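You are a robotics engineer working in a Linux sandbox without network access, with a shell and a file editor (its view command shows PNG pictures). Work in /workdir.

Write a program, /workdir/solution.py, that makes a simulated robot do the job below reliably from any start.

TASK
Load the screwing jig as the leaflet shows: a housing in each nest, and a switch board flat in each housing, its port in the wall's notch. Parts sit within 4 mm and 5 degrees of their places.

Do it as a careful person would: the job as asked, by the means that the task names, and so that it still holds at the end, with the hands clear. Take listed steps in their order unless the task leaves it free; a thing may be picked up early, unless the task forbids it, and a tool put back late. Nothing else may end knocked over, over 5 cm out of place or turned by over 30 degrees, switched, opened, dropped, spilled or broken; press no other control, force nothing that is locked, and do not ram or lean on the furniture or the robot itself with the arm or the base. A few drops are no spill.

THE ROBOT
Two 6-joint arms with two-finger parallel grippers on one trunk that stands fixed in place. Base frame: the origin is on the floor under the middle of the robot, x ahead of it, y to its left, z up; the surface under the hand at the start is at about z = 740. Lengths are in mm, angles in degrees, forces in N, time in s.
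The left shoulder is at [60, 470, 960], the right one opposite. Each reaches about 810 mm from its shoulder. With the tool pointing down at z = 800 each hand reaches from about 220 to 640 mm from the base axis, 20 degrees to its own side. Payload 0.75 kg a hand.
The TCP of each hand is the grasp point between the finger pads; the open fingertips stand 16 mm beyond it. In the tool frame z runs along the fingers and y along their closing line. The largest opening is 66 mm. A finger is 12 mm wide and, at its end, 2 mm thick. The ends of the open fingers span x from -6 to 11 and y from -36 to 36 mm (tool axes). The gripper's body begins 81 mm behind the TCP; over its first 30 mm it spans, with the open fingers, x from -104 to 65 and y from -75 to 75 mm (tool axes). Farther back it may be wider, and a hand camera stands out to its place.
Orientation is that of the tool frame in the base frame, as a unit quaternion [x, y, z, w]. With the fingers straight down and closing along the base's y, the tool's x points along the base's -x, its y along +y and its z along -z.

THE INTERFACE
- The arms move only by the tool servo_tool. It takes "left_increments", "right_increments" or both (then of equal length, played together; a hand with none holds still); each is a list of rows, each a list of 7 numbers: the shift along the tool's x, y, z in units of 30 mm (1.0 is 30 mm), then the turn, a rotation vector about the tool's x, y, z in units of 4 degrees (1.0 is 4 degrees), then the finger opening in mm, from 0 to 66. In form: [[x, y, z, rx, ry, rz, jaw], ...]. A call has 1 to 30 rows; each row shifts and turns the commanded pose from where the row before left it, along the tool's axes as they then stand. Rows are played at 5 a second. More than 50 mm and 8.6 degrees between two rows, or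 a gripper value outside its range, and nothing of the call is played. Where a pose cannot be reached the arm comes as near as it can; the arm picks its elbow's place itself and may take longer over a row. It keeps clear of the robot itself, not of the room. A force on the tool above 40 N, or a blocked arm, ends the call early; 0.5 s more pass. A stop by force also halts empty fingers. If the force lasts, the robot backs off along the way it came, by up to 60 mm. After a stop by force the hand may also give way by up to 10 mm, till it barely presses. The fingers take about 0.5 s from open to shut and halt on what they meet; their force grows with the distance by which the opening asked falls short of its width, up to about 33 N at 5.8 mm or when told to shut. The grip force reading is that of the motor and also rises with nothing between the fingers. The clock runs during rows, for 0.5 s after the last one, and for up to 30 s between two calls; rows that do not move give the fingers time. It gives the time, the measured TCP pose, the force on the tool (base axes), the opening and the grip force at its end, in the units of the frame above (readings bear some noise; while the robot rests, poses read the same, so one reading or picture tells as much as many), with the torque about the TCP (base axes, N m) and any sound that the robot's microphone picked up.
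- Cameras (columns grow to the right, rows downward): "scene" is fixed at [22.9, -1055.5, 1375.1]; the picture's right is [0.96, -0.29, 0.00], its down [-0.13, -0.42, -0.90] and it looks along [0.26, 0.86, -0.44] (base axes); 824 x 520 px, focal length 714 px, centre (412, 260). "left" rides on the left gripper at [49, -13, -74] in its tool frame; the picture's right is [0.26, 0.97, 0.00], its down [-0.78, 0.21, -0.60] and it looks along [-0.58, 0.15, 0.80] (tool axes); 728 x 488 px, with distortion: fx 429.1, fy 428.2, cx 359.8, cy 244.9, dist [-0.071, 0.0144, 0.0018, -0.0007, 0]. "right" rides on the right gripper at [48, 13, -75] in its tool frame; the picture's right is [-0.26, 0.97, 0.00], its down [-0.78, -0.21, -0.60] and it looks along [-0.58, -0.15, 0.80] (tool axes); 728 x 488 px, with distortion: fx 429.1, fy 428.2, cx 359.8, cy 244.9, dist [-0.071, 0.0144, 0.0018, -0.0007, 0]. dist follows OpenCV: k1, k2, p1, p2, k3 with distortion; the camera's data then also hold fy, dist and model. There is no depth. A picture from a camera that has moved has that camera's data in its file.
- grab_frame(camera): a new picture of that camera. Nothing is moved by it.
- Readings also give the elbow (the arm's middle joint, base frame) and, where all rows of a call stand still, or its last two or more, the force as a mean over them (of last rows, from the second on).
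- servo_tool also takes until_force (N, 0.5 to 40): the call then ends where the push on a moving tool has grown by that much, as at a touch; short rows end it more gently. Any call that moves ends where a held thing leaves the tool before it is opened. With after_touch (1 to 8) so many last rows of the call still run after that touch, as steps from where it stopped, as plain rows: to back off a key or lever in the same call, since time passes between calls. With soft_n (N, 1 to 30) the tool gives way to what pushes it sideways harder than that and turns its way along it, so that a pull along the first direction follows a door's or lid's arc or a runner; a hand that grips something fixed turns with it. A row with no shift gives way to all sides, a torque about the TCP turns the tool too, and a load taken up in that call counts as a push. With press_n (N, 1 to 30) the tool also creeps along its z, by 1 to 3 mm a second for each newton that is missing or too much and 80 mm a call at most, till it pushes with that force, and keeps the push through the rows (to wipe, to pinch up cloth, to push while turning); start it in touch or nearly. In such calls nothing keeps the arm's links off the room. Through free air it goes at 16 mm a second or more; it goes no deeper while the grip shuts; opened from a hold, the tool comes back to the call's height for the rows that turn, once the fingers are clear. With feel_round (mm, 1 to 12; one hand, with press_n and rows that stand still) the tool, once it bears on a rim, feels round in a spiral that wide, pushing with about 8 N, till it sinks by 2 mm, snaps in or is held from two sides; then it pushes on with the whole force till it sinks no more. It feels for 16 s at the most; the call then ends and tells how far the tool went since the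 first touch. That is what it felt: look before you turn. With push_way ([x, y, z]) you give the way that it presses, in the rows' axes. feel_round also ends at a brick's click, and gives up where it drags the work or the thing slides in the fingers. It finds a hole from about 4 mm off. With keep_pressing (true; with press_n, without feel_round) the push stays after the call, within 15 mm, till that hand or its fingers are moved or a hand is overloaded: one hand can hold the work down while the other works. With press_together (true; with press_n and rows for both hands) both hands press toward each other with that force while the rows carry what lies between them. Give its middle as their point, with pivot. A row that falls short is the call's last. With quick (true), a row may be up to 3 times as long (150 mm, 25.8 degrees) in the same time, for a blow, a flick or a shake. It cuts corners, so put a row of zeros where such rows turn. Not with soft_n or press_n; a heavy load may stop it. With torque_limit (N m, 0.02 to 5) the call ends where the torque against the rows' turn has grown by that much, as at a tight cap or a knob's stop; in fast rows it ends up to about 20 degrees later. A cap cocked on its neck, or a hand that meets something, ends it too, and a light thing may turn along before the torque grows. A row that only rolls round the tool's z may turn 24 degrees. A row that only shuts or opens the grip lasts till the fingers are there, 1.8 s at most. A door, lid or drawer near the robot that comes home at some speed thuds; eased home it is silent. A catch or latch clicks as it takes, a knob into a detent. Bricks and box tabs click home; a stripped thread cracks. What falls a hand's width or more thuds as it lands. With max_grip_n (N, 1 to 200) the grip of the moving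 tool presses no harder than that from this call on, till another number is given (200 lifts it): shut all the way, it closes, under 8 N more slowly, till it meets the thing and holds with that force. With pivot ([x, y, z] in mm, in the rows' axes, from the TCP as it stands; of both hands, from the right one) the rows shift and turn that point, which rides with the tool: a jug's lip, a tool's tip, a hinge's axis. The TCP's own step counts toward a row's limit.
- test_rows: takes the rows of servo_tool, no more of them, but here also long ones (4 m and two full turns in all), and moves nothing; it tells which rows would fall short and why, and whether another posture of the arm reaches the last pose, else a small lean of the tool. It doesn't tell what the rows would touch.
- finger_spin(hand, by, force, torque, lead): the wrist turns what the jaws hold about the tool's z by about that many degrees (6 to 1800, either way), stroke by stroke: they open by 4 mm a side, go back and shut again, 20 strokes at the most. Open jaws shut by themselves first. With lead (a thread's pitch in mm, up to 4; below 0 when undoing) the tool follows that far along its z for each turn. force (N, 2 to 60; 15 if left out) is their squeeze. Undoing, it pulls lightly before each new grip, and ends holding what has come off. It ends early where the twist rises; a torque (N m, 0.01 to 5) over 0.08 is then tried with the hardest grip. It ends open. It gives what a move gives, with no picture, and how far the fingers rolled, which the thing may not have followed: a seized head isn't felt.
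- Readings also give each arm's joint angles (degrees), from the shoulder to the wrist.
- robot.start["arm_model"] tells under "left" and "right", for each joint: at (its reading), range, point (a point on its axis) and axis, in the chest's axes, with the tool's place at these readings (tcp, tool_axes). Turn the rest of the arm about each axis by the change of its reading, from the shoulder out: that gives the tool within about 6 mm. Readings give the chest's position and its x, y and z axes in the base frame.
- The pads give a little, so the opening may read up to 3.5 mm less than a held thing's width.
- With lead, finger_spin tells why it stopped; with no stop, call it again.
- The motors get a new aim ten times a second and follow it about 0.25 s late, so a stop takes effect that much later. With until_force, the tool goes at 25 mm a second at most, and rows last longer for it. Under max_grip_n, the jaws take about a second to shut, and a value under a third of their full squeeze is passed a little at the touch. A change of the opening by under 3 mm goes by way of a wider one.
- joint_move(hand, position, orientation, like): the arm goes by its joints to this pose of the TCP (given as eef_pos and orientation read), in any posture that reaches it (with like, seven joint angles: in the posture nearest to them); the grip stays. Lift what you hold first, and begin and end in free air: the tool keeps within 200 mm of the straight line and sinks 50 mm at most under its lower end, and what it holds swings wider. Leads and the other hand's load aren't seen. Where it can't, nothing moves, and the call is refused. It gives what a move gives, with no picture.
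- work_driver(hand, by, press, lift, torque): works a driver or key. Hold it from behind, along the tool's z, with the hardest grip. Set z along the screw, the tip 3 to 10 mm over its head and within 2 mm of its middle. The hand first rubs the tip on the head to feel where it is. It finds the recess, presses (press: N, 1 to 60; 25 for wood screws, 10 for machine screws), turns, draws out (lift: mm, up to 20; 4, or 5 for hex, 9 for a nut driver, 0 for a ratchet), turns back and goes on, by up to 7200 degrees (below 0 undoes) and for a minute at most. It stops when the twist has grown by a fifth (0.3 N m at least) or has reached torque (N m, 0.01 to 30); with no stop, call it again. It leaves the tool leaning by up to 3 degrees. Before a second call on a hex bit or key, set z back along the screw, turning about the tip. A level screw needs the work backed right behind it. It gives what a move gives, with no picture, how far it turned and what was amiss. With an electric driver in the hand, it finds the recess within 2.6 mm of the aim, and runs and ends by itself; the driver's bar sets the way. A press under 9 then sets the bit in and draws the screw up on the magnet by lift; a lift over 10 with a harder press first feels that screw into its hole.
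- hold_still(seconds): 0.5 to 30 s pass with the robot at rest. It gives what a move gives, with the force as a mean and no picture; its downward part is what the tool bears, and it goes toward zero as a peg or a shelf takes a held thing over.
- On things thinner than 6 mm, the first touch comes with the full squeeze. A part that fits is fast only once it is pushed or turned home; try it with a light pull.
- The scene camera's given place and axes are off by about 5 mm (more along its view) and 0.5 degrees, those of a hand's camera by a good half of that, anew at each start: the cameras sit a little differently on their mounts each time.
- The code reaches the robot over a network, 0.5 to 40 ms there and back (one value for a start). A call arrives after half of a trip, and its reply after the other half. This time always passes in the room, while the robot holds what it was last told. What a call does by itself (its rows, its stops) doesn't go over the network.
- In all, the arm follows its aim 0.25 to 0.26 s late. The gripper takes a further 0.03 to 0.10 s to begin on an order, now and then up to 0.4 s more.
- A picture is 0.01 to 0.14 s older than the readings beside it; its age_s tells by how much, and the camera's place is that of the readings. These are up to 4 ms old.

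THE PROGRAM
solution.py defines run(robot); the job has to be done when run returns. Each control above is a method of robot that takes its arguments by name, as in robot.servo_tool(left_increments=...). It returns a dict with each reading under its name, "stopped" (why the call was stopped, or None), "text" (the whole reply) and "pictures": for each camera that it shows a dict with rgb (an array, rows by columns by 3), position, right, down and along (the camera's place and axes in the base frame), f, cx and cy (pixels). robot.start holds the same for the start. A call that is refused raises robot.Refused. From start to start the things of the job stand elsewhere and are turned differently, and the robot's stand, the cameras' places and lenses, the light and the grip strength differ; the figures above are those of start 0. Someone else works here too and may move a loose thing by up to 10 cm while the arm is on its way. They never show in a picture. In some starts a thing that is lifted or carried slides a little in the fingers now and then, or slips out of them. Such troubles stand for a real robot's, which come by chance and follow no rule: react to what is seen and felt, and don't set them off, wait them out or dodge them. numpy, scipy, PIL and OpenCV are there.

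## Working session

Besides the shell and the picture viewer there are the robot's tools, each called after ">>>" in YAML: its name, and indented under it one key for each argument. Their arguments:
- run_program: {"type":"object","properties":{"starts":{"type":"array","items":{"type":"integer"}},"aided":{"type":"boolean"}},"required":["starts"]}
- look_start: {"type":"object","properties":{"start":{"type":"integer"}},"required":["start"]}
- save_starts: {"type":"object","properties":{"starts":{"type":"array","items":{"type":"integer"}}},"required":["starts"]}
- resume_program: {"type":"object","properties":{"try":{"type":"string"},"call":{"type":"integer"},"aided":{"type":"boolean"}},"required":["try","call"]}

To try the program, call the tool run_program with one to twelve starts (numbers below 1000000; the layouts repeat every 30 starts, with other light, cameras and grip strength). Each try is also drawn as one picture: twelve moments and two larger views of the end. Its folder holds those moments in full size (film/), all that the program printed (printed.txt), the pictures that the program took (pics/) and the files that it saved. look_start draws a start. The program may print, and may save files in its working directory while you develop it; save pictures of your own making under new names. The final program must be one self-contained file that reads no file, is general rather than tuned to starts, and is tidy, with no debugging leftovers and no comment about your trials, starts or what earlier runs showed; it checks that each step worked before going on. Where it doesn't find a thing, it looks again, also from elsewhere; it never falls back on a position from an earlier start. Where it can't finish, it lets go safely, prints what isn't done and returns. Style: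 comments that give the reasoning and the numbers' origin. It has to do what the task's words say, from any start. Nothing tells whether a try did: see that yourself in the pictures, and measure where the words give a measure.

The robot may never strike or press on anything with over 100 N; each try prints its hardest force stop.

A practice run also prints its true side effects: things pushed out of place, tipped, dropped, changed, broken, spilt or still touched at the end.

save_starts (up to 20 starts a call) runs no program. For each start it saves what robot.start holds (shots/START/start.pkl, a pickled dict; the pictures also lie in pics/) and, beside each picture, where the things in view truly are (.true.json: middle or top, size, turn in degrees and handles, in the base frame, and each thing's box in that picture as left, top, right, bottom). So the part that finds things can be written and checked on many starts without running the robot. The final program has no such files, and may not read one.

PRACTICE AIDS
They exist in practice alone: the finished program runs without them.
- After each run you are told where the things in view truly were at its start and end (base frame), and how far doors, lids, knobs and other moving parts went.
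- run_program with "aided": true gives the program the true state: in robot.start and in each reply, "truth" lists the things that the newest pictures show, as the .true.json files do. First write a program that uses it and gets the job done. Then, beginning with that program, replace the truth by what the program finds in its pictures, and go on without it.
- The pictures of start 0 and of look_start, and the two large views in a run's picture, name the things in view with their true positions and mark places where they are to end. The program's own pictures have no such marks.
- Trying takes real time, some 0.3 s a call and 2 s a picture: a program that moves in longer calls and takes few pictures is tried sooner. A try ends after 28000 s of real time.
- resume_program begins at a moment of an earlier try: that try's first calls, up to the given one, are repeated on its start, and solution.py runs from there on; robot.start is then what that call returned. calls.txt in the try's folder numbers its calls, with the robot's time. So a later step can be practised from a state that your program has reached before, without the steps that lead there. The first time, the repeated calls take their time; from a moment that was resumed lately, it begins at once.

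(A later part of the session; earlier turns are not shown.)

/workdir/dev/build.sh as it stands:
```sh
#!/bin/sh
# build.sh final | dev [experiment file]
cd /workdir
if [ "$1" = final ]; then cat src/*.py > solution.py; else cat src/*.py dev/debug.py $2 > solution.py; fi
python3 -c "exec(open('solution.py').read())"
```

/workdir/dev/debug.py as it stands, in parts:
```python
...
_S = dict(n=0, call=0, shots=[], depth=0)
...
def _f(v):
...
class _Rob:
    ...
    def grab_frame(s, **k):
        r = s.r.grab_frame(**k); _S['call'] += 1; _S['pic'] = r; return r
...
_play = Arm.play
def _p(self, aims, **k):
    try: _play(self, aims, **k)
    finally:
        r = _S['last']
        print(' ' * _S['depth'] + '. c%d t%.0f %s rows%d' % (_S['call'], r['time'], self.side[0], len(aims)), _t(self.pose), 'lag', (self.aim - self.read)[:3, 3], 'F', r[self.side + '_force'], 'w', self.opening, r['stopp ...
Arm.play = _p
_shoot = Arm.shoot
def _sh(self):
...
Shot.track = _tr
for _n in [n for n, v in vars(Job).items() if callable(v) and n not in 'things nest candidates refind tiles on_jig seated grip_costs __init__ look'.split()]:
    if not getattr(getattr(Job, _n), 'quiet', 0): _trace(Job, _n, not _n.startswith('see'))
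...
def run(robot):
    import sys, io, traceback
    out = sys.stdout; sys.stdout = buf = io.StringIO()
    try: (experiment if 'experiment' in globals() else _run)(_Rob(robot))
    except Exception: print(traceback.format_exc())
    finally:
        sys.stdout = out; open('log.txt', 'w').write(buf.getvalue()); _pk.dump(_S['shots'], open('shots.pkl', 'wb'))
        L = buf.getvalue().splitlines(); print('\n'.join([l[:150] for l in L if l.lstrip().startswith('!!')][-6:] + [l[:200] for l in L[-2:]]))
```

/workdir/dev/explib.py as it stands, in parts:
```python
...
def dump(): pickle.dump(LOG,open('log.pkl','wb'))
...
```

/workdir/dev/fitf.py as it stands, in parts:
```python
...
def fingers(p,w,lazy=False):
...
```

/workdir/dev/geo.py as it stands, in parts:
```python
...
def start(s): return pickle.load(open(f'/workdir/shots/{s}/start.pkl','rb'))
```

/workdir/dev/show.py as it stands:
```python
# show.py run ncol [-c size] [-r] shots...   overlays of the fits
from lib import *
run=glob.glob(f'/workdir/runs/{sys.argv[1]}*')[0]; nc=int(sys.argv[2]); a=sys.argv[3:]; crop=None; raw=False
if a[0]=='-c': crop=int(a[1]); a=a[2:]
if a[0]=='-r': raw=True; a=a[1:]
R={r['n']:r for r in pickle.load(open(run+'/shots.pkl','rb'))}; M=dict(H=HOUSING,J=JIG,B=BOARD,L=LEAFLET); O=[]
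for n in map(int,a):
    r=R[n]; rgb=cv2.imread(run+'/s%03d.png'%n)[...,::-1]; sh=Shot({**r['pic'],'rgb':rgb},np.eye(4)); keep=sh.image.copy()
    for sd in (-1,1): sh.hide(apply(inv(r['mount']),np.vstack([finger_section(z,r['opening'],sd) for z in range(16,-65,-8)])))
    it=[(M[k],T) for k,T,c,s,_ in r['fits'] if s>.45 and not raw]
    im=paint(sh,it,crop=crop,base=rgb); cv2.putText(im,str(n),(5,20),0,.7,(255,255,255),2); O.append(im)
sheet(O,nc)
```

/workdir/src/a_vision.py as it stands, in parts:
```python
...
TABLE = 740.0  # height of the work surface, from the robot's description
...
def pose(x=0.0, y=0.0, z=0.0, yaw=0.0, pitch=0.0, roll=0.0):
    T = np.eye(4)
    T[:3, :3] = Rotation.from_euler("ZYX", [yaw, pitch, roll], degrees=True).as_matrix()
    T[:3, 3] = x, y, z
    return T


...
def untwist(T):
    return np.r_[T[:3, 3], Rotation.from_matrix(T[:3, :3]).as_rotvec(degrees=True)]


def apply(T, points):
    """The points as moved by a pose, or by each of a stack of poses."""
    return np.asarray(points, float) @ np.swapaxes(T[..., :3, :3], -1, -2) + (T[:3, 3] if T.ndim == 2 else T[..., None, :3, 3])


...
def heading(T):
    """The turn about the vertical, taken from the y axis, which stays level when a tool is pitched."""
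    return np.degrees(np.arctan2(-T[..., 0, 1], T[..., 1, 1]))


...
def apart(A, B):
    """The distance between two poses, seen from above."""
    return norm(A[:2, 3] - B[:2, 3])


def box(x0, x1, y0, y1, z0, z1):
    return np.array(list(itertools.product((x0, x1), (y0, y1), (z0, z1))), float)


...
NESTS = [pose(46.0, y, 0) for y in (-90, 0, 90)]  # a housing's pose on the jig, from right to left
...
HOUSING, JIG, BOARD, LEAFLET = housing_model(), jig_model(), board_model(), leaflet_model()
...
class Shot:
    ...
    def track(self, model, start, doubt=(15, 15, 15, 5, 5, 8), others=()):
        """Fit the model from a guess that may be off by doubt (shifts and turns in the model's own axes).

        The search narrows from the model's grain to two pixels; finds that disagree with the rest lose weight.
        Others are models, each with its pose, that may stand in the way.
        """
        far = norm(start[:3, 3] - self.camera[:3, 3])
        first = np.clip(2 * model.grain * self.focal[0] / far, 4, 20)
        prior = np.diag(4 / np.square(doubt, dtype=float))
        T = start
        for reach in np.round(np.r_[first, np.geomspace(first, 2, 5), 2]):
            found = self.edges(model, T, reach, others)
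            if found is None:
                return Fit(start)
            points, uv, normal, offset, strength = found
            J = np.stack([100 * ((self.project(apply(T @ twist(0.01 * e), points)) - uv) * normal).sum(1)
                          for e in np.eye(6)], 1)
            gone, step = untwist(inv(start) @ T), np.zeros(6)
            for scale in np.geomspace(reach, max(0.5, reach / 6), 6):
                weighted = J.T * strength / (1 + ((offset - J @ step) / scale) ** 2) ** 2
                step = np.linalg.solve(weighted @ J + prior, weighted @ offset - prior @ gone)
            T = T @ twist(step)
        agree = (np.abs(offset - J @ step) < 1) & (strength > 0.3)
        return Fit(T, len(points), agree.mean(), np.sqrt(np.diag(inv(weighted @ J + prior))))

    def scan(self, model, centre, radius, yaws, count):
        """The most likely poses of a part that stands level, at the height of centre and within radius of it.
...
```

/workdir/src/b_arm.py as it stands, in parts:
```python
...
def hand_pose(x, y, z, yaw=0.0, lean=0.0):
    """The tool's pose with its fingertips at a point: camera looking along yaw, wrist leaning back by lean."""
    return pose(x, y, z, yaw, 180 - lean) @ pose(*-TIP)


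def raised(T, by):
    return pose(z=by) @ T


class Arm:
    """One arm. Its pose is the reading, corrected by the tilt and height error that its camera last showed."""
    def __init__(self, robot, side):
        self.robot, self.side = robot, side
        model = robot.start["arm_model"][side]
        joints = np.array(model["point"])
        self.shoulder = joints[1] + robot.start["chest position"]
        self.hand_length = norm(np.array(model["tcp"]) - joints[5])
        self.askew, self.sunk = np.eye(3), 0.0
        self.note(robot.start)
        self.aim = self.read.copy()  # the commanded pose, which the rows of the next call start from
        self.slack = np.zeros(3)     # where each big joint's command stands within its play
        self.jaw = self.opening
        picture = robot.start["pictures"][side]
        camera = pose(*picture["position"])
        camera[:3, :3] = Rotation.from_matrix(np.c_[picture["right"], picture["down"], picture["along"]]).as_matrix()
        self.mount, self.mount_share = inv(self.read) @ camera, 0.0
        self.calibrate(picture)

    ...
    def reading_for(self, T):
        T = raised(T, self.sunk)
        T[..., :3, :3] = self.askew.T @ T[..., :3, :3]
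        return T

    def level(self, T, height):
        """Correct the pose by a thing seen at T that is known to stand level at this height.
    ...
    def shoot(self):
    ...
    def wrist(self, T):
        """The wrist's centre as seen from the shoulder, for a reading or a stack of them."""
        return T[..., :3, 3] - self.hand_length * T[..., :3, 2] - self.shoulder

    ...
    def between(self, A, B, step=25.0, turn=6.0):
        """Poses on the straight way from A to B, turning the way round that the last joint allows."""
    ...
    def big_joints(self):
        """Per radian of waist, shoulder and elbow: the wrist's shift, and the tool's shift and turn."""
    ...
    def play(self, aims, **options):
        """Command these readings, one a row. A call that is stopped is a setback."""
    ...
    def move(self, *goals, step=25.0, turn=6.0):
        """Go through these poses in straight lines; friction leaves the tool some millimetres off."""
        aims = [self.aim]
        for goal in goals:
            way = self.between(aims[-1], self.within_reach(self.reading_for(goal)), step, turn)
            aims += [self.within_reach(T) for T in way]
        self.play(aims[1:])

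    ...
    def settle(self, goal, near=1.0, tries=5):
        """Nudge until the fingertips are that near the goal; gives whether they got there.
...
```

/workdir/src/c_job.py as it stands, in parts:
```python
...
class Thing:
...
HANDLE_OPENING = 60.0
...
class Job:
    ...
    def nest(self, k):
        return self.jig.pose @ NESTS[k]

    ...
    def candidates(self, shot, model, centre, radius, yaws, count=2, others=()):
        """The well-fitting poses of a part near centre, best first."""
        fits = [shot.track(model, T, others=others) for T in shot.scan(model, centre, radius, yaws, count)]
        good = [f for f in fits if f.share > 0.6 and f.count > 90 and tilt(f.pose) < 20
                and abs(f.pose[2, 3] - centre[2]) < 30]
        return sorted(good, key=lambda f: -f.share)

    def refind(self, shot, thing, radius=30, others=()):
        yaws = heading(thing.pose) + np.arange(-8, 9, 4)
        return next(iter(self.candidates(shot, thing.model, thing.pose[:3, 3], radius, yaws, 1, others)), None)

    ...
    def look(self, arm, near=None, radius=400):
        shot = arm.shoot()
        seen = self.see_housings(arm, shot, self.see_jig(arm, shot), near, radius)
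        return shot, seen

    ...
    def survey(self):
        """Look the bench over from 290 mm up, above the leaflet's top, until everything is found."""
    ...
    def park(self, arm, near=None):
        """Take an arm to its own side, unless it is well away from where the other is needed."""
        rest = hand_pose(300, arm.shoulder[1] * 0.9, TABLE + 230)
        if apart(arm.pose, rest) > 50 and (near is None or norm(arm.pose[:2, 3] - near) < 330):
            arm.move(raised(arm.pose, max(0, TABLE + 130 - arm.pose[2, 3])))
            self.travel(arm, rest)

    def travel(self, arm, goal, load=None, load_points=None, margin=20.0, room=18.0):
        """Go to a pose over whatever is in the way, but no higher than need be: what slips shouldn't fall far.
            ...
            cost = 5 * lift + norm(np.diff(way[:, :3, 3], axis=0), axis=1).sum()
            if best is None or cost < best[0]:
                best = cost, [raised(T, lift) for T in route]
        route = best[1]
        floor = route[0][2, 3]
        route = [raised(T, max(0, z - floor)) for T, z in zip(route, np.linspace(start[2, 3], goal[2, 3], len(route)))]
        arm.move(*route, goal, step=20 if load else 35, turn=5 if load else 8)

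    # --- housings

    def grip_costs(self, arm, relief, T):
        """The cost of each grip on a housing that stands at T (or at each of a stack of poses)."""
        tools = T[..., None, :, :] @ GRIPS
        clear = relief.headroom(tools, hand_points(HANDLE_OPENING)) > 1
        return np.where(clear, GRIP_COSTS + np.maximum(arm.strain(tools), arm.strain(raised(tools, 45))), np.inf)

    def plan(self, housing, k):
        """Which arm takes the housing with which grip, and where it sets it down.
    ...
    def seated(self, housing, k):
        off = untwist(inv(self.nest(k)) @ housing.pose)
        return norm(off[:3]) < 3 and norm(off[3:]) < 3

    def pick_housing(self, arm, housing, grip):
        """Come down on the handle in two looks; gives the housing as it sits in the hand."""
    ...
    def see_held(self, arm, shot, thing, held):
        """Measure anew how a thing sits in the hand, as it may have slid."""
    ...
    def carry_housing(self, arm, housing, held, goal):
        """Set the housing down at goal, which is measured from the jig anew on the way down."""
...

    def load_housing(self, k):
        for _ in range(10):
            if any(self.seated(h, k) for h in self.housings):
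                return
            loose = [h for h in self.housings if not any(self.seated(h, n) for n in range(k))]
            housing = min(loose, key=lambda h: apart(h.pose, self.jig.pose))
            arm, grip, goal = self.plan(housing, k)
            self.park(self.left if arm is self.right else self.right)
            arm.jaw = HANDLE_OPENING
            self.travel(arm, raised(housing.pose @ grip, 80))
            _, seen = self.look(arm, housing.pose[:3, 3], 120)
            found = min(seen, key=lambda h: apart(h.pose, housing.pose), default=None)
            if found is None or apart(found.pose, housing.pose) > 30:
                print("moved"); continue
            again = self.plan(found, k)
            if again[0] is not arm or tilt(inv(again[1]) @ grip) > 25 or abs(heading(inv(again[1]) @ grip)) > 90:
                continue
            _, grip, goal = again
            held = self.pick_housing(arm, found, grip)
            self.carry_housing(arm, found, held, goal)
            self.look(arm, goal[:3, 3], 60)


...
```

View /tmp/m0.png

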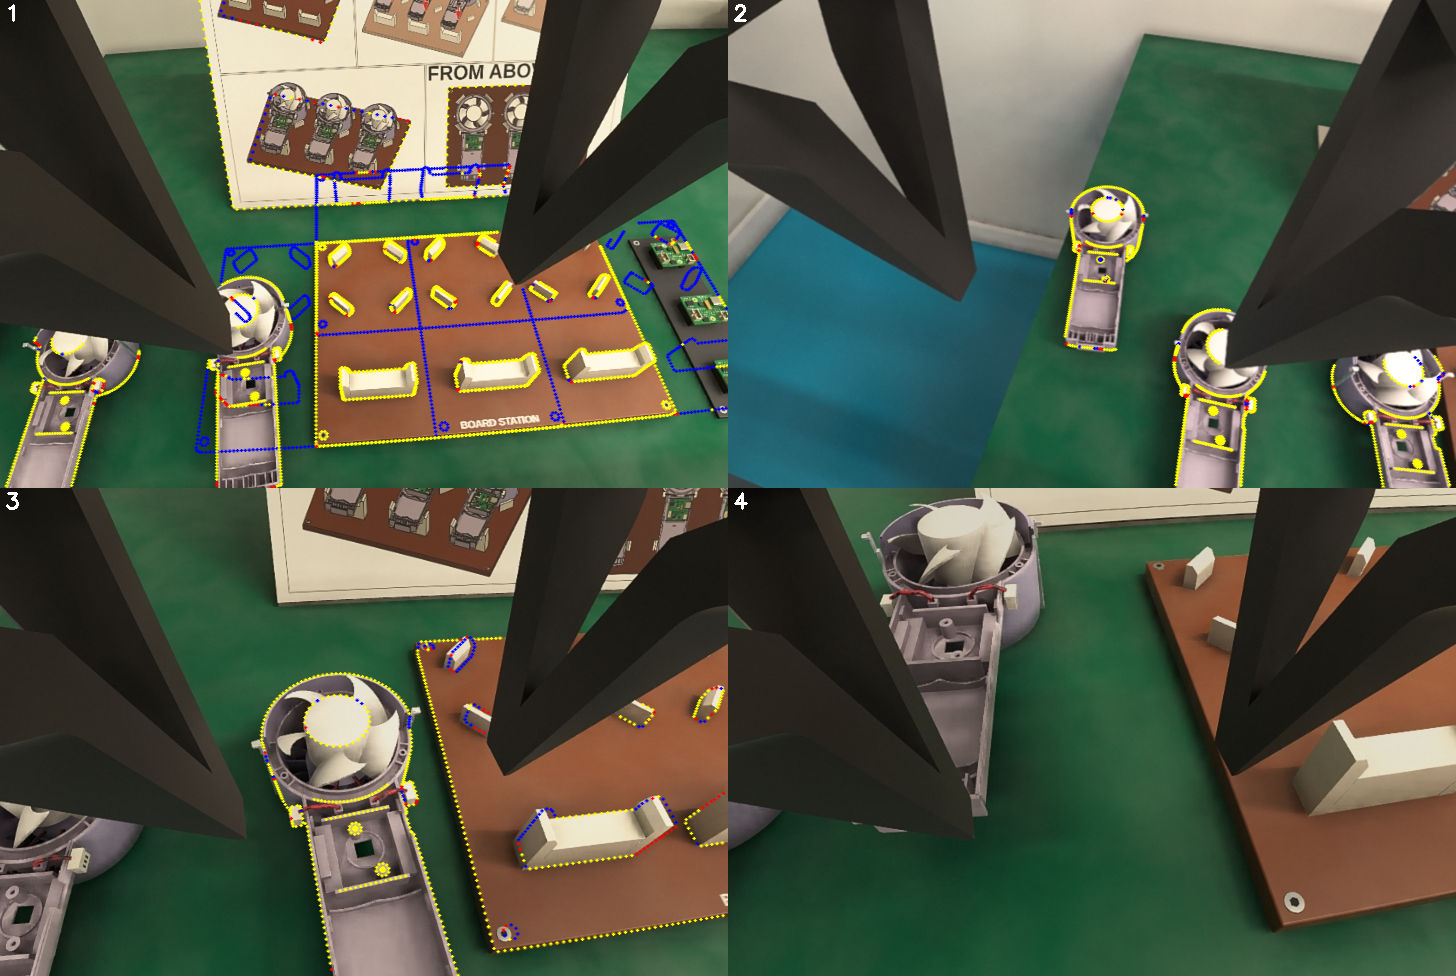

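```bash
cd /workdir; python3 - <<'E'
s=open('src/c_job.py').read()
s=s[:s.index("    def load_housing(self, k):")]+'''    def seek_housing(self, arm, where):
        """A housing has left its place. It won't be far, so look round there before searching the whole bench."""
        for view in self.views_round(arm, where, 190):
            self.travel(arm, view)
            self.look(arm, where, 160)
            if len(self.housings) >= 3:
                return
        self.survey()

    def load_housing(self, k):
        seen, watcher = [], None
        for _ in range(24):
            if any(self.seated(h, k) for h in self.housings):
                return
            loose = [h for h in self.housings if not any(self.seated(h, n) for n in range(3))]
            if not loose:
                self.survey()
                continue
            housing = min(loose, key=lambda h: apart(h.pose, self.jig.pose))
            arm, grip, goal = self.plan(housing, k)
            above = raised(housing.pose @ grip, 80)
            off = untwist(inv(above) @ arm.pose)
            try:
                if watcher is arm and housing in seen and norm(off[:2]) < 30 and norm(off[3:]) < 25:
                    self.carry_housing(arm, housing, self.pick_housing(arm, housing, grip), goal)
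                else:
                    self.park(self.left if arm is self.right else self.right)
                    arm.jaw = HANDLE_OPENING
                    self.travel(arm, above)
            except Setback as setback:
                print(f"Housing {k + 1}: {setback}.")
                self.let_go(arm, HANDLE_OPENING)
            watcher, seen = arm, self.look(arm, housing.pose[:3, 3], 100)[1]
            if housing in self.housings:  # not replaced by a new sighting
                self.housings.remove(housing)
                if len(self.housings) < 3:
                    self.seek_housing(arm, housing.pose[:3, 3])


def run(robot):
    job = Job(robot)
    job.survey()
    for k in range(3):
        job.load_housing(k)
'''
s=s.replace('''    # --- housings
''','''    def views_round(self, arm, where, height):
        """Poses from which the camera sees the surroundings of a point, below and between the fingers."""
        facing = np.degrees(np.arctan2(*(where - arm.shoulder)[1::-1])) / 2
        for back, aside, yaw in ((60, 0, 0), (140, 0, 0), (0, 70, 0), (0, -70, 0), (80, 0, 70), (80, 0, -70)):
            spot = apply(pose(*where, facing + yaw), (-back, aside, height))
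            yield hand_pose(max(spot[0], 230), spot[1], spot[2], facing + yaw)

    def let_go(self, arm, opening):
        """Leave the hand open and clear above the bench; what it still holds is first lowered until it touches."""
        if arm.jaw == 0 and arm.opening > 3:
            try:
                way = arm.between(arm.aim, raised(arm.aim, TABLE + 16 - arm.pose[2, 3]), step=3)
                arm.play(way, until_force=12)
            except Setback:
                pass
        arm.grip(opening)
        arm.move(raised(arm.pose, max(0, TABLE + 125 - arm.pose[2, 3])), step=15)

    # --- housings
''')
open('src/c_job.py','w').write(s)
s=open('dev/debug.py').read()
s=s.replace("'things nest","'views_round things nest")
open('dev/debug.py','w').write(s)
s=open('src/a_vision.py').read()
s=s.replace("agree = (np.abs(offset - J @ step) < 1) & (strength > 0.3)","within = max(1, 0.4 * self.focal[0] / far)  # a pixel, or from close by the 0.4 mm that the models are good for\n        agree = (np.abs(offset - J @ step) < within) & (strength > 0.3)")
open('src/a_vision.py','w').write(s)
E
dev/build.sh dev
```

```text
(no output)
```

>>> run_program:
  starts: [2]
  aided: true

```text
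start 2: the program ran to its end; ended at 301 s after 223 calls; force stops 0; side effects: none; picture: runs/010_start2/film.png
truly, at the start (base frame, mm): open fan housing middle [329.0, -27.0, 765.0], turned -83.0 degrees; switch board middle [303.0, -429.0, 755.0], turned -90.0 degrees; open fan housing middle [314.0, 113.0, 765.0], turned -89.0 degrees; switch board middle [365.0, -429.0, 755.0], turned -90.0 degrees; open fan housing middle [425.0, 229.0, 765.0], turned -82.0 degrees; switch board middle [427.0, -429.0, 755.0], turned -90.0 degrees; right spare rotor middle [377.0, -21.0, 780.0], turned to 0.0 degrees (shut 0.0, open 360.0); middle spare rotor middle [362.0, 113.0, 780.0], turned to -0.0 degrees (shut 0.0, open 360.0); left spare rotor middle [473.0, 236.0, 780.0], turned to -0.0 degrees (shut 0.0, open 360.0); leaflet middle [623.0, -197.0, 873.0], turned -91.0 degrees
truly, at the end (base frame, mm): open fan housing middle [373.0, -312.0, 775.0], turned -90.0 degrees; switch board middle [303.0, -429.0, 755.0], turned -90.0 degrees; open fan housing middle [374.0, -220.0, 775.0], turned -90.0 degrees; switch board middle [365.0, -429.0, 755.0], turned -90.0 degrees; open fan housing middle [375.0, -129.0, 775.0], turned -90.0 degrees; switch board middle [427.0, -429.0, 755.0], turned -90.0 degrees; left spare rotor middle [424.0, -129.0, 790.0], turned to -1.6 degrees (shut 0.0, open 360.0); middle spare rotor middle [422.0, -220.0, 790.0], turned to 1.0 degrees (shut 0.0, open 360.0); right spare rotor middle [421.0, -312.0, 790.0], turned to -0.3 degrees (shut 0.0, open 360.0); leaflet middle [623.0, -197.0, 873.0], turned -91.0 degrees
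truly, parts that move: right spare rotor turns from 0 (shut) to 360 (open) degrees: 0 at the start, -0.3 to 0 on the way, -0.3 at the end; middle spare rotor turns from 0 (shut) to 360 (open) degrees: -0 at the start, -0 to 1 on the way, 1 at the end; left spare rotor turns from 0 (shut) to 360 (open) degrees: -0 at the start, -1.6 to -0 on the way, -1.6 at the end
 !! pick_housing the fingers didn't get down beside the handle
 !! pick_housing the housing isn't where it was
 !! pick_housing the fingers didn't get down beside the handle
 !! pick_housing the housing isn't where it was
  !! see_held the part isn't in the hand
 !! carry_housing the part isn't in the hand
    ~ H fit[ 422.4 -134.5  748.4   -1.6   -0.7   -0. ] n320 0.88 sd[0.2  0.17 0.16 0.27 0.17 0.07]
 < see_housings (H[ 422.4 -134.5  748.4   -1.6   -0.7   -0. ])
```

```bash
cd /workdir; grep -v '~' runs/010*/log.txt | cut -c1-165 | sed -n '38,135p'; grep -n -B7 '!! [ps]' runs/010*/log.txt | cut -c1-170 | tail -32
```

```text
  # shot 4 c15 right askew [ 0.3 -0.3  0. ] sunk 3.4
  > settle [315.8 -35.1 778.3   5.3  -0.2  -0.9]
   . c16 t32 r rows5 [316.8 -35.4 778.6   4.8  -0.4  -1.1] lag [-1.1 -3.2 -5.9] F [1.1, 0.8, 2.6] w 60.0  
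  < settle True
  # shot 5 c17 right askew [ 0.3 -0.3  0. ] sunk 3.4
  . c18 t33 r rows2 [316.7 -35.6 778.1   4.8  -0.4  -1.1] lag [-1.  -3.  -5.4] F [-1.4, -2.1, 3.5] w 41.4  
 < pick_housing [-60.6   1.3  42.9  -0.5   0.2  -0. ]
 > carry_housing right H[377.4 -29.8 736.2   5.3  -0.3  -1. ] [-60.6   1.3  42.9  -0.5   0.2  -0. ] [ 414.8 -319.1  750.    -1.3    0.    -0. ]
  . c19 t35 r rows4 [313.6 -40.2 789.5   4.8   0.7  -2.7] lag [ 3.1  4.6 13.6] F [-1.0, -0.8, -6.4] w 41.4  
  # shot 6 c20 right askew [ 0.3 -0.3  0. ] sunk 3.4
  < see_held [-61.2   1.3  41.6  -1.   -0.7   0.1]
  > travel right [ 354.1 -318.1  828.4   -2.3    0.7    0. ] H[374.2 -35.8 747.2   5.8  -0.   -2.8] 
   . c21 t39 r rows18 [ 353.3 -314.9  825.3   -2.3    1.6    0.3] lag [ 0.8 -3.2  3.1] F [6.9, 4.5, -4.6] w 41.4  
  # shot 7 c22 right askew [ 0.3 -0.3  0. ] sunk 3.4
  < see_held [-61.2   1.2  41.6  -0.9  -0.7   0.1]
  < see_jig False
  > settle [ 354.1 -318.1  822.4   -2.2    0.7    0.1]
   . c23 t40 r rows2 [ 353.  -316.9  821.9   -1.9    0.7    0.5] lag [ 1.9 -4.4  3.5] F [8.2, 4.5, -4.6] w 41.4  
   . c24 t41 r rows2 [ 354.1 -318.3  821.9   -2.1    0.4    0.1] lag [ 4.  -3.1  0.6] F [-7.3, -2.6, 0.2] w 41.4  
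  < settle True
  # shot 8 c25 right askew [ 0.3 -0.3  0. ] sunk 3.4
  < see_held [-61.2   1.2  41.6  -0.9  -0.7   0.1]
  < see_jig False
  > settle [ 354.1 -318.1  808.4   -2.2    0.7    0.1]
   . c26 t43 r rows3 [ 354.4 -319.   809.1   -2.7    1.    -0.1] lag [-0.5 -4.4 -2.6] F [-0.1, 0.3, 1.9] w 41.4  
   . c27 t44 r rows2 [ 355.1 -317.1  808.8   -2.3    0.7   -0. ] lag [-1.6 -2.3 -0. ] F [4.3, 2.0, -0.5] w 41.4  
   . c28 t44 r rows2 [ 354.6 -317.7  808.1   -2.2    0.7   -0. ] lag [ 0.1 -4.6  2.8] F [6.7, 3.8, -3.2] w 41.4  
  < settle True
  # shot 9 c29 right askew [ 0.3 -0.3  0. ] sunk 3.4
  < see_held [-61.2   1.2  41.6  -0.9  -0.7   0.1]
  < see_jig False
  > settle [ 354.1 -318.1  799.4   -2.2    0.7    0.1]
   . c30 t46 r rows3 [ 353.6 -318.4  801.4   -2.2    0.2    0.3] lag [-1.7 -5.5 -5.1] F [-0.3, 0.8, 8.1] w 41.4  
   . c31 t47 r rows2 [ 352.5 -317.5  798.9   -2.1    0.9   -0. ] lag [ 4.  -3.2 -2.5] F [-8.6, -4.5, 7.2] w 41.4  
  < settle False
  . c32 t48 r rows4 [ 355.4 -315.7  791.7   -1.8    0.6    0.7] lag [-1.3 -8.6 -5.5] F [-1.8, 1.2, 8.5] w 41.4  
  . c33 t49 r rows2 [ 355.5 -315.7  791.5   -1.8    0.3    0.2] lag [ -3.2 -10.1  -6.2] F [-0.6, 1.7, 7.9] w 41.4  
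  . c34 t50 r rows2 [ 353.4 -319.6  788.2   -1.8    0.8   -0.4] lag [-1.1 -6.2 -2.9] F [1.9, 0.8, 3.6] w 60.5  
  . c35 t52 r rows6 [ 348.5 -318.7  851.8   -2.2    2.3   -0.3] lag [ 4.9 -0.9  6.4] F [0.0, -0.1, -6.1] w 60.5  
 # shot 10 c36 right askew [ 0.3 -0.3  0. ] sunk 3.4
 < see_jig True
 < see_housings (H[ 418.5 -316.2  748.4   -1.4   -0.6    0. ])
> load_housing 1
 > plan H[356.8 108.6 739.3   1.   -1.   -0.6] 1
 < plan (left, [-61.3   0.   42.    0.   -0.    0. ], [370.  28. 740.   0.   0.   0.])
 > park right
  . c37 t56 r rows1 [ 343.7 -319.2  863.6   -2.3    2.3    0.2] lag [4.8 0.5 6.4] F [-0.5, 0.1, -6.3] w 60.5  
  > travel right [ 303.7 -422.8  986.     0.    -0.     0. ]
   . c38 t58 r rows7 [ 300.5 -420.6  979.5    0.     1.2    0.8] lag [ 3.2 -2.2  6.5] F [-0.2, 0.1, -5.4] w 60.5  
 > travel left [294.7 107.9 860.2   1.   -1.   -0.6]
  . c39 t61 l rows12 [293.8 110.5 862.1   1.2  -0.9  -0.6] lag [ 0.9 -2.6 -2. ] F [-3.4, 7.6, 0.6] w 60.0  
 # shot 11 c40 left askew [0.5 0.8 0. ] sunk 11.1
 < see_jig False
 < see_housings (H[355.7 107.6 740.    0.4   0.    0. ])
 > plan H[355.7 107.6 740.    0.4   0.    0. ] 1
 < plan (left, [-61.3   0.   42.    0.   -0.    0. ], [370.  28. 740.   0.   0.   0.])
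 > pick_housing left H[355.7 107.6 740.    0.4   0.    0. ] [-61.3   0.   42.    0.   -0.    0. ]
  . c41 t65 l rows3 [294.  104.2 820.5   0.2  -0.2  -0.4] lag [ 0.4  3.  -5.5] F [-0.6, -0.9, 1.7] w 60.0  
  > settle [294.4 107.2 807.    0.4  -0.    0. ]
   . c42 t66 l rows3 [295.9 107.2 806.8   0.2  -0.2  -0.2] lag [ 0.4  3.9 -5.3] F [0.4, -0.6, 3.7] w 60.0  
  < settle True
  # shot 12 c43 left askew [1.2 1.1 0. ] sunk 4.9
  > settle [294.6 106.8 779.4   0.3  -0.4   0. ]
   . c44 t68 l rows5 [295.7 107.5 779.5   0.6  -0.3   0. ] lag [-3.7  1.3 -5.4] F [0.0, -0.5, 3.7] w 60.0  
  < settle True
  # shot 13 c45 left askew [1.2 1.1 0. ] sunk 4.9
  . c46 t70 l rows2 [295.4 108.  778.4   0.7  -0.3   0.2] lag [-3.4  0.8 -4.3] F [0.7, 0.2, 3.2] w 41.4  
 < pick_housing [-60.4  -1.2  42.8   0.3  -0.1  -0. ]
 > carry_housing left H[356.3 106.9 737.    0.3  -0.4   0. ] [-60.4  -1.2  42.8   0.3  -0.1  -0. ] [370.  28. 740.   0.   0.   0.]
  . c47 t71 l rows3 [291.7 112.2 794.9   0.8   0.7   1.5] lag [ 3.7 -4.2  8.5] F [-0.1, -1.4, -6.7] w 41.4  
  # shot 14 c48 left askew [1.2 1.1 0. ] sunk 4.9
  < see_held [-61.3  -1.3  41.4   1.   -0.8  -0.2]
  > travel left [309.2  28.3 818.3   1.    0.8  -0.2] H[352.5 112.9 752.7  -0.2  -0.1   1.7] 
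   . c49 t73 l rows7 [310.7  31.3 820.6   0.9   1.    0.3] lag [-1.5 -3.  -2.3] F [-5.9, 10.3, 0.3] w 41.4  
  # shot 15 c50 left askew [1.2 1.1 0. ] sunk 4.9
  < see_held [-61.3  -1.3  41.4   1.   -0.8  -0.2]
  < see_jig False
  > settle [309.2  28.3 812.3   1.    0.8  -0.2]
   . c51 t74 l rows3 [308.2  28.8 811.6   0.9   0.7  -0.2] lag [-2.3 -0.1 -4.8] F [0.6, 1.2, 3.7] w 41.4  
   . c52 t75 l rows2 [309.   27.3 811.7   1.    0.7  -0.3] lag [ 3.5 -0.4 -1.1] F [-5.8, 9.3, 2.3] w 41.4  
   . c53 t76 l rows2 [309.6  28.3 810.9   1.2   0.8  -0.2] lag [2.6 0.8 6.1] F [4.2, -8.2, -2.2] w 41.4  
   . c54 t77 l rows2 [309.3  29.7 810.6   1.3   1.    0. ] lag [ 0.2 -1.9  7.8] F [2.7, -4.7, -4.0] w 41.4  
   . c55 t78 l rows2 [309.4  28.3 812.1   1.    1.   -0.1] lag [ 0.9 -5.8 11. ] F [0.6, 0.6, -4.9] w 41.4  
  < settle True
  # shot 16 c56 left askew [1.2 1.1 0. ] sunk 4.9
  < see_held [-61.3  -1.2  41.5   1.   -0.8  -0.2]
  < see_jig False
  > settle [309.2  28.3 798.3   1.    0.8  -0.2]
   . c57 t79 l rows3 [309.6  27.  802.6   1.    0.6  -0.8] lag [-2.6  1.1 -5.2] F [0.4, -0.1, 1.7] w 41.4  
   . c58 t80 l rows2 [310.1  27.4 799.7   0.9   0.6  -0.5] lag [-1.7 -0.9 -3.9] F [-1.0, 2.6, 2.4] w 41.4  
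   . c59 t81 l rows2 [309.2  29.4 796.8   0.7   0.6   0. ] lag [-2.6 -0.3 -3.9] F [-1.7, 3.9, 2.1] w 41.4  
   . c60 t82 l rows2 [309.4  29.  797.5   0.9   0.7   0. ] lag [ 1.3 -3.8  6. ] F [-2.3, 4.8, -1.8] w 41.4  
  < settle True
  # shot 17 c61 left askew [1.2 1.1 0. ] sunk 4.9
  < see_held [-61.3  -1.2  41.5   1.   -0.7  -0.2]
  < see_jig False
  > settle [309.2  28.3 789.3   1.    0.7  -0.2]
   . c62 t83 l rows3 [309.   29.3 788.5   0.9   1.    0.4] lag [-2.   0.6 -4.3] F [-1.9, 4.0, 2.9] w 41.4  
226-  > settle [314.1  27.3 780.3  -1.   -0.4   0.1]
227-   . c87 t114 r rows5 [313.5  27.9 781.5  -1.2  -0.1  -0.1] lag [ 1.1 -4.2 -5.9] F [0.3, -0.2, 2.9] w 60.5  
228-  < settle True
229-  # shot 23 c88 right askew [ 1.5 -0.2 -0. ] sunk 1.2
230: !! pick_housing the housing isn't where it was
--
269-    ~ H fit[375.5  26.1 738.3  -1.   -0.3   0. ] n309 0.87 sd[0.15 0.14 0.1  0.2  0.11 0.06]
270-  > settle [314.   27.1 780.   -1.   -0.3   0. ]
271-   . c99 t130 r rows5 [314.   24.7 776.6  -1.3  -0.2  -0.5] lag [ 0.1 -1.6 -2.6] F [-4.7, -10.7, 2.1] w 60.5  
272-   . c100 t131 r rows2 [316.3  29.3 780.6  -1.3  -0.5   0.3] lag [-2.8  4.1  9.7] F [-2.2, -6.9, -1.0] w 60.5  
273-   . c101 t132 r rows2 [312.7  25.6 775.1  -0.8  -0.2  -0.3] lag [-3.2  2.6 11.3] F [8.8, 17.3, -5.8] w 60.5  
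274-   . c102 t133 r rows2 [313.2  26.6 778.5  -0.8  -0.   -0.3] lag [ 2.2  4.7 16. ] F [-0.5, -0.5, -4.8] w 60.5  
275-  < settle False
276: !! pick_housing the fingers didn't get down beside the handle
--
292-  < settle True
293-  # shot 29 c108 right askew [ 1.5 -0.1 -0. ] sunk 1.2
294-    ~ H fit[375.4  26.1 738.9  -1.   -0.2   0. ] n310 0.85 sd[0.15 0.14 0.1  0.2  0.11 0.06]
295-  > settle [314.   27.2 780.7  -1.   -0.2   0. ]
296-   . c109 t141 r rows5 [313.8  27.5 780.6  -0.9  -0.2   0.1] lag [-1.1 -4.  -6. ] F [1.6, 2.0, 4.0] w 60.5  
297-  < settle True
298-  # shot 30 c110 right askew [ 1.5 -0.1 -0. ] sunk 1.2
299: !! pick_housing the housing isn't where it was
--
664-  . c216 t291 r rows3 [314.4  18.2 787.9  19.    1.5  -1.6] lag [ 3.6  5.1 16. ] F [0.0, -0.1, -6.5] w 41.4  
665-  # shot 70 c217 right askew [ 1.3 -0.4 -0.1] sunk 2.1
666-     ~ H fit[372.2  38.6 745.   20.    0.8  -1.3] n242 0.86 sd[0.11 0.12 0.07 0.16 0.07 0.05]
667-  < see_held [-62.4   1.5  41.1  -1.   -0.8  -0.2]
668-  > travel right [ 361.8 -133.8  828.    -2.7    0.8   -0.2] H[372.2  38.6 745.   20.    0.8  -1.3] 
669-   . c218 t295 r rows11 [ 361.4 -134.2  822.    -2.7    1.6   -0.6] lag [0.4 0.4 6. ] F [8.2, 8.5, -4.6] w 41.4  
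670-  # shot 71 c219 right askew [ 1.3 -0.4 -0.1] sunk 2.1
671:  !! see_held the part isn't in the hand
```

```bash
cd /workdir; python3 dev/show.py 010 2 5 23 7 9 71 10
```

```text
(no output)
```

View /tmp/m0.png

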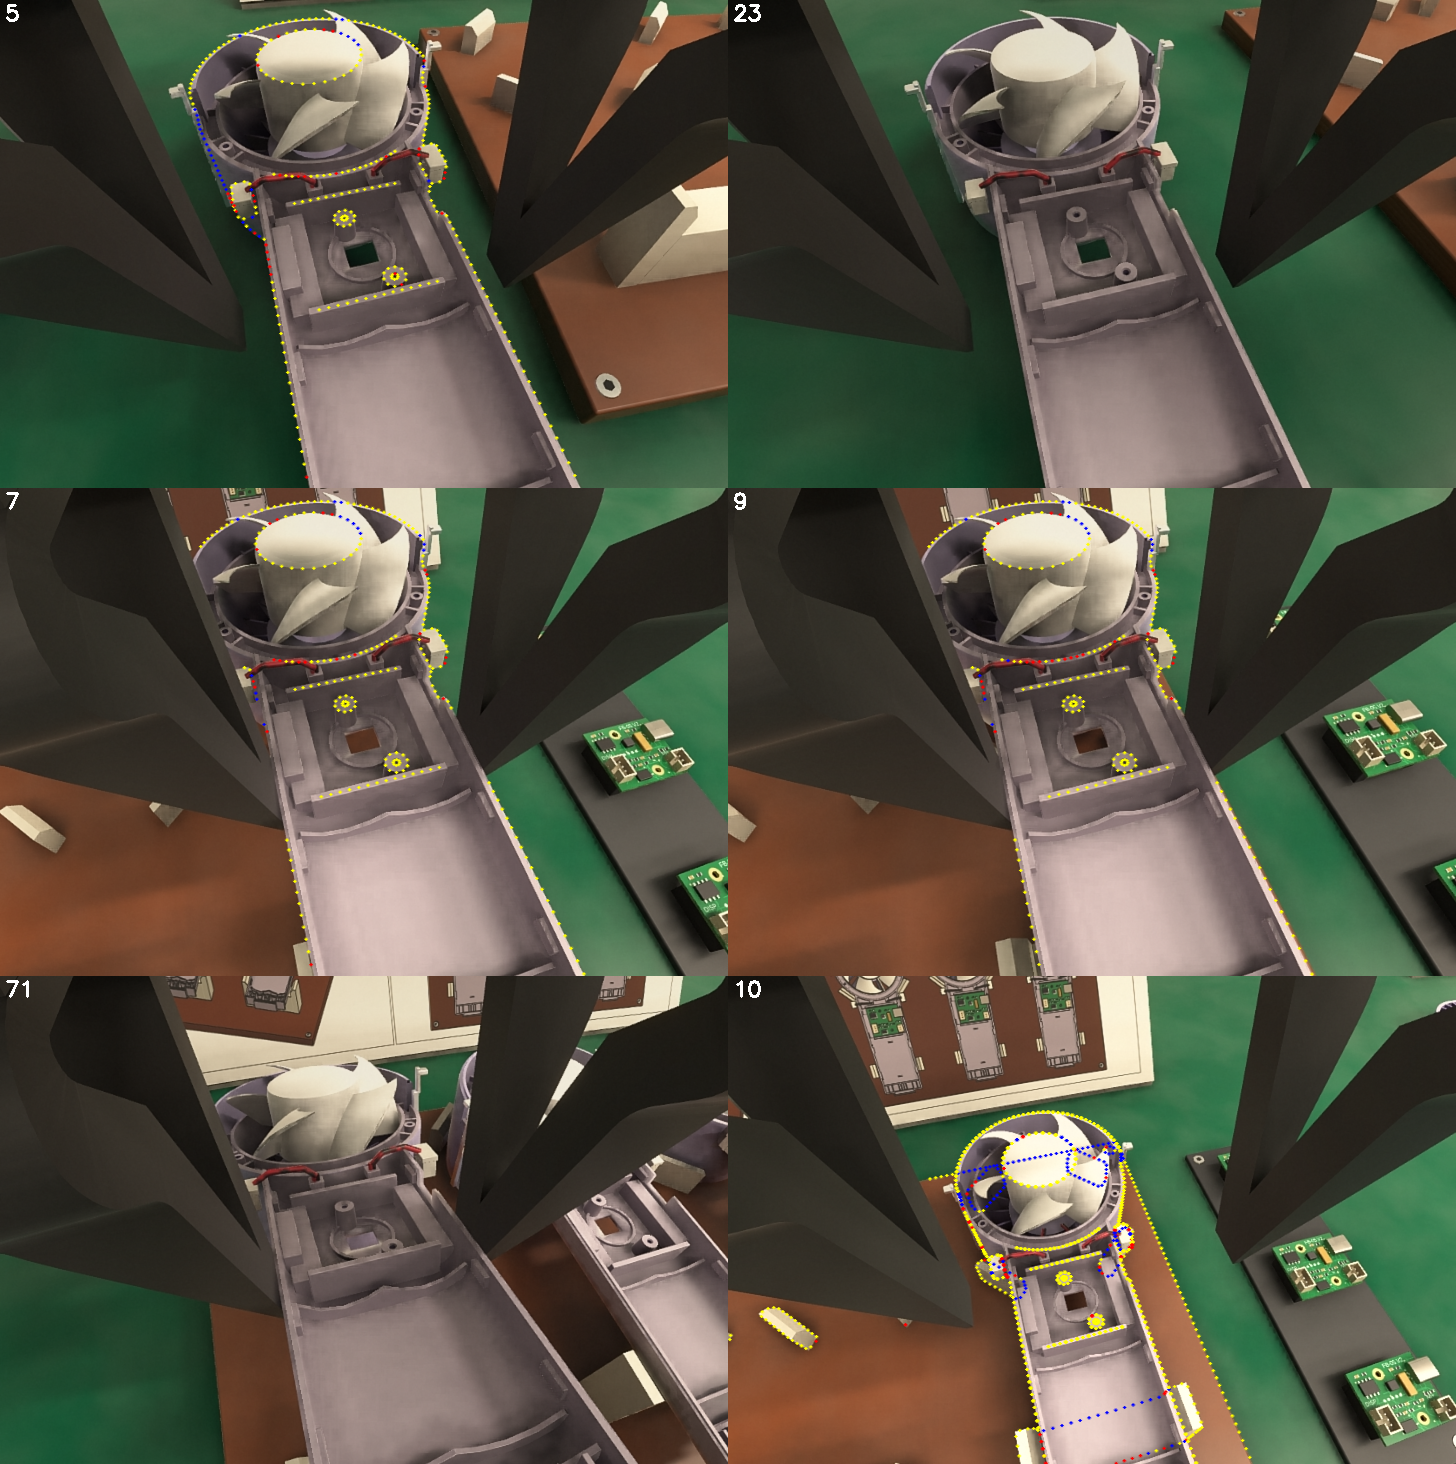

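```bash
cd /workdir
python3 - <<'E'
s=open('src/c_job.py').read()
s=s.replace('''        yaws = heading(thing.pose) + np.arange(-8, 9, 4)
''','''        fit = shot.track(thing.model, thing.pose, others=others)
        if fit.share > 0.75 and fit.count > 90:
            return fit
        yaws = heading(thing.pose) + np.arange(-8, 9, 4)
''')
open('src/c_job.py','w').write(s)
s=open('dev/debug.py').read()
s=s.replace('''    try: _play(self, aims, **k)
    finally:
''','''    rec = dict(side=self.side, aim0=self.aim.copy(), read0=self.read.copy(), slack0=self.slack.copy(), aims=np.array(aims), J=self.big_joints()[0], jaw=self.jaw, w0=self.wrist(self.read))
    try: _play(self, aims, **k)
    finally:
        rec.update(read=self.read.copy(), w=self.wrist(self.read), wa=self.wrist(self.aim), J1=self.big_joints()[0], goal=_S.pop('goal', None), q=_S['last'][self.side + '_joint angles'], F=_S['last'][self.side + '_force']); _S.setdefault('moves', []).append(rec)
''').replace("_shoot = Arm.shoot","""_nudge = Arm.nudge
def _n_(self, goal, *a, **k):
    _S['goal'] = self.reading_for(goal); return _nudge(self, goal, *a, **k)
Arm.nudge = _n_
_shoot = Arm.shoot""").replace("_pk.dump(_S['shots'], open('shots.pkl', 'wb'))","_pk.dump(_S['shots'], open('shots.pkl', 'wb')); _pk.dump(_S.get('moves'), open('moves.pkl', 'wb'))")
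open('dev/debug.py','w').write(s)
d=__import__('pickle').load(open('shots/2/start.pkl','rb'))
open('dev/res.py','w').write('_AM='+repr(d['arm_model'])+'''
def resumed(robot):
    st=dict(robot.start); st['arm_model']=_AM
    if 'left_eef_pos' not in st or st['right_gripper_width']<60 or st['left_gripper_width']<60: print('note: fingers not open')
    st['pictures']={s:robot.r.grab_frame(camera=s)['pictures'][s] for s in ('left','right')}; robot.start=st
    return Job(robot)
''')
E
cat > dev/x1.py <<'E'
def experiment(robot):
    job=resumed(robot); arm=job.right; arm.jaw=66
    arm.move(raised(arm.pose,60),hand_pose(280,-220,960)); job.look(arm)
    arm.move(hand_pose(*job.jig.pose[:2,3]+(10,-250),880,90)); shot,_=job.look(arm,np.zeros(3),0)
    c=apply(job.jig.pose,(-10,-210,4.6))
    for f in job.candidates(shot,BOARD,c,110,np.arange(0,360,10),5):
        if all(apart(f.pose,b.pose)>20 for b in job.boards): job.boards.append(Thing(BOARD,f.pose))
    print(_f(job.boards))
    b=min(job.boards,key=lambda b:b.pose[0,3]); b.pose=pose(*b.pose[:3,3],heading(b.pose))
    G=hand_pose(-5.9,11,1.5,90); arm.jaw=14.5
    for h in (40,15,6,0):
        if h==40: arm.move(raised(b.pose@G,h+8))
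        arm.settle(raised(b.pose@G,h),near=.8)
        shot=arm.shoot(); f=job.refind(shot,b,10); print('board',_f(f), 'in hand', f and untwist(inv(f.pose@G)@arm.pose))
        if f: b.pose=pose(*f.pose[:3,3],heading(f.pose))
    held=inv(arm.pose)@b.pose
    arm.grip(0); shot=arm.shoot(); f=job.refind(shot,b,10); print('board',_f(f), 'in hand', f and untwist(inv(f.pose@G)@arm.pose))
    arm.move(raised(arm.pose,25),step=8); held=job.see_held(arm,arm.shoot(),b,held)
    H=min(job.housings,key=lambda h:h.pose[1,3]); S=pose(-53.4,-1.43,34.1)
    job.travel(arm,raised(H.pose@S,40)@inv(held),b,box(-14,14,-19,16,-4,0))
    for h in (30,15,8):
        shot=arm.shoot(); held=job.see_held(arm,shot,b,held); f=job.refind(shot,H,20,[(BOARD,b.pose)]); print('H',_f(f), f and untwist(inv(f.pose@S)@b.pose))
        if f: H.pose=f.pose
        arm.settle(raised(H.pose@S,h)@inv(held),near=.8)
    shot=arm.shoot(); held=job.see_held(arm,shot,b,held); f=job.refind(shot,H,20,[(BOARD,b.pose)]); print('H',_f(f), f and untwist(inv(f.pose@S)@b.pose))
E
cat dev/res.py dev/x1.py > /tmp/x.py; dev/build.sh dev /tmp/x.py; tail -3 runs/010*/calls.txt | cut -c1-200
```

```text
221 299.8 s servo_tool
222 301.3 s servo_tool
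223 301.4 s grab_frame
```

>>> resume_program:
  try: "010_start2"
  call: 222
  aided: true

```text
start 2: the program ran to its end; ended at 304 s after 4 calls; force stops 0; side effects: none; picture: runs/011_start2/film.png
truly, at the start (base frame, mm): open fan housing middle [329.0, -27.0, 765.0], turned -83.0 degrees; switch board middle [303.0, -429.0, 755.0], turned -90.0 degrees; open fan housing middle [314.0, 113.0, 765.0], turned -89.0 degrees; switch board middle [365.0, -429.0, 755.0], turned -90.0 degrees; open fan housing middle [425.0, 229.0, 765.0], turned -82.0 degrees; switch board middle [427.0, -429.0, 755.0], turned -90.0 degrees; right spare rotor middle [377.0, -21.0, 780.0], turned to 0.0 degrees (shut 0.0, open 360.0); middle spare rotor middle [362.0, 113.0, 780.0], turned to -0.0 degrees (shut 0.0, open 360.0); left spare rotor middle [473.0, 236.0, 780.0], turned to -0.0 degrees (shut 0.0, open 360.0); leaflet middle [623.0, -197.0, 873.0], turned -91.0 degrees
truly, at the end (base frame, mm): open fan housing middle [373.0, -312.0, 775.0], turned -90.0 degrees; switch board middle [303.0, -429.0, 755.0], turned -90.0 degrees; open fan housing middle [374.0, -220.0, 775.0], turned -90.0 degrees; switch board middle [365.0, -429.0, 755.0], turned -90.0 degrees; open fan housing middle [375.0, -129.0, 775.0], turned -90.0 degrees; switch board middle [427.0, -429.0, 755.0], turned -90.0 degrees; middle spare rotor middle [422.0, -220.0, 790.0], turned to 1.0 degrees (shut 0.0, open 360.0); left spare rotor middle [424.0, -129.0, 790.0], turned to -1.6 degrees (shut 0.0, open 360.0); right spare rotor middle [421.0, -312.0, 790.0], turned to -0.3 degrees (shut 0.0, open 360.0); leaflet middle [623.0, -197.0, 873.0], turned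 -91.0 degrees
truly, parts that move: right spare rotor turns from 0 (shut) to 360 (open) degrees: 0 at the start, -0.3 to 0 on the way, -0.3 at the end; middle spare rotor turns from 0 (shut) to 360 (open) degrees: -0 at the start, -0 to 1 on the way, 1 at the end; left spare rotor turns from 0 (shut) to 360 (open) degrees: -0 at the start, -1.6 to -0 on the way, -1.6 at the end
AttributeError: 'NoneType' object has no attribute 'pose'
```

```bash
cd /workdir; head -20 runs/011*/log.txt | cut -c1-170; python3 dev/show.py 011 1 1
```

```text
. c1 t304 r rows9 [ 286.  -215.7  982.9   -0.3   -0.7    1. ] lag [-2.3 -4.3 -6.9] F [5.6, 5.8, 1.4] w 66.0  
# shot 1 c2 right askew [0. 0. 0.] sunk 0.0
   ~ J fit[ 369.6 -230.4  754.8   -1.5    1.1   -1.1] n703 0.55 sd[0.08 0.07 0.16 0.09 0.12 0.05]
< see_jig False
   ~ H fit[ 424.4 -326.8  738.8   -0.4    1.     1.2] n311 0.59 sd[0.77 0.58 0.73 0.73 0.51 0.28]
   ~ H fit[ 414.1 -231.9  753.4   -1.5    0.3   -1.2] n318 0.88 sd[0.5  0.29 0.43 0.44 0.36 0.11]
   ~ H fit[ 419.8 -143.8  750.1   -2.7   -0.7   -2.7] n249 0.84 sd[0.53 0.35 0.49 0.5  0.4  0.16]
   ~ H fit[ 424.4 -326.8  738.8   -0.4    1.     1.2] n311 0.59 sd[0.77 0.58 0.73 0.73 0.51 0.28]
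   ~ H fit[ 414.2 -231.9  753.4   -1.5    0.3   -1.2] n318 0.89 sd[0.5  0.29 0.43 0.45 0.36 0.11]
   ~ H fit[ 419.8 -143.8  750.1   -2.7   -0.7   -2.6] n249 0.84 sd[0.53 0.35 0.49 0.5  0.4  0.16]
< see_housings (H[ 415.3 -227.2  740.    -1.5    0.     0. ], H[ 420.9 -139.1  738.6   -2.7   -0.9   -1.5])
Traceback (most recent call last):
  File "solution.py", line 1027, in run
    try: (experiment if 'experiment' in globals() else _run)(_Rob(robot))
         ~~~~~~~~~~~~~~~~~~~~~~~~~~~~~~~~~~~~~~~~~~~~~~~~~~~^^^^^^^^^^^^^
  File "solution.py", line 1041, in experiment
    arm.move(hand_pose(*job.jig.pose[:2,3]+(10,-250),880,90)); shot,_=job.look(arm,np.zeros(3),0)
                        ^^^^^^^^^^^^
AttributeError: 'NoneType' object has no attribute 'pose'
```

View /tmp/m0.png

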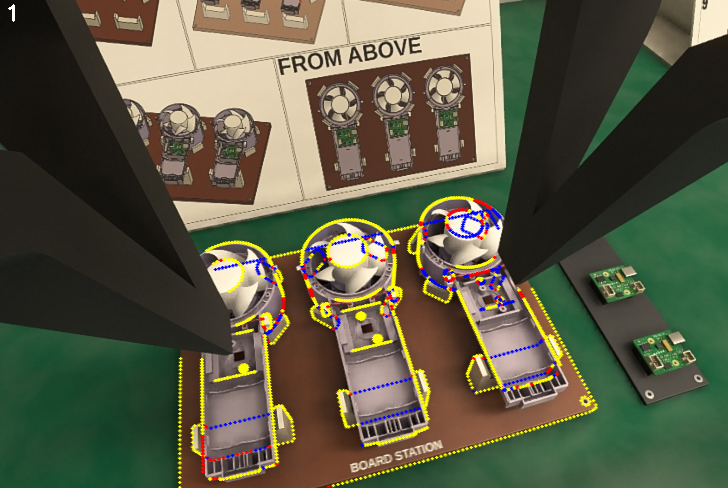

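```bash
cd /workdir; cat >> dev/res.py <<'E'
def seeded(robot,x,y):
    job=resumed(robot); arm=job.right; arm.jaw=66
    arm.move(raised(arm.pose,60),hand_pose(x-90,y,950))
    job.jig=Thing(JIG,pose(x,y,750)); job.housings=[Thing(HOUSING,job.nest(k)) for k in range(3)]
    shot=arm.shoot()
    f=max((shot.track(JIG,T,others=[(HOUSING,T@n) for n in NESTS]) for T in shot.scan(JIG,np.array([x,y,750.]),40,np.arange(-8,9,2),2)),key=lambda f:f.share)
    job.jig=Thing(JIG,arm.level(f.pose,750)@f.pose); job.housings=[Thing(HOUSING,job.nest(k)) for k in range(3)]
    return job
E
python3 - <<'E'
s=open('dev/x1.py').read().splitlines()
s[1:3]=['    job=seeded(robot,375,-219); arm=job.right']
open('dev/x1.py','w').write('\n'.join(s)+'\n')
E
cat dev/res.py dev/x1.py > /tmp/x.py; dev/build.sh dev /tmp/x.py
```

```text
(no output)
```

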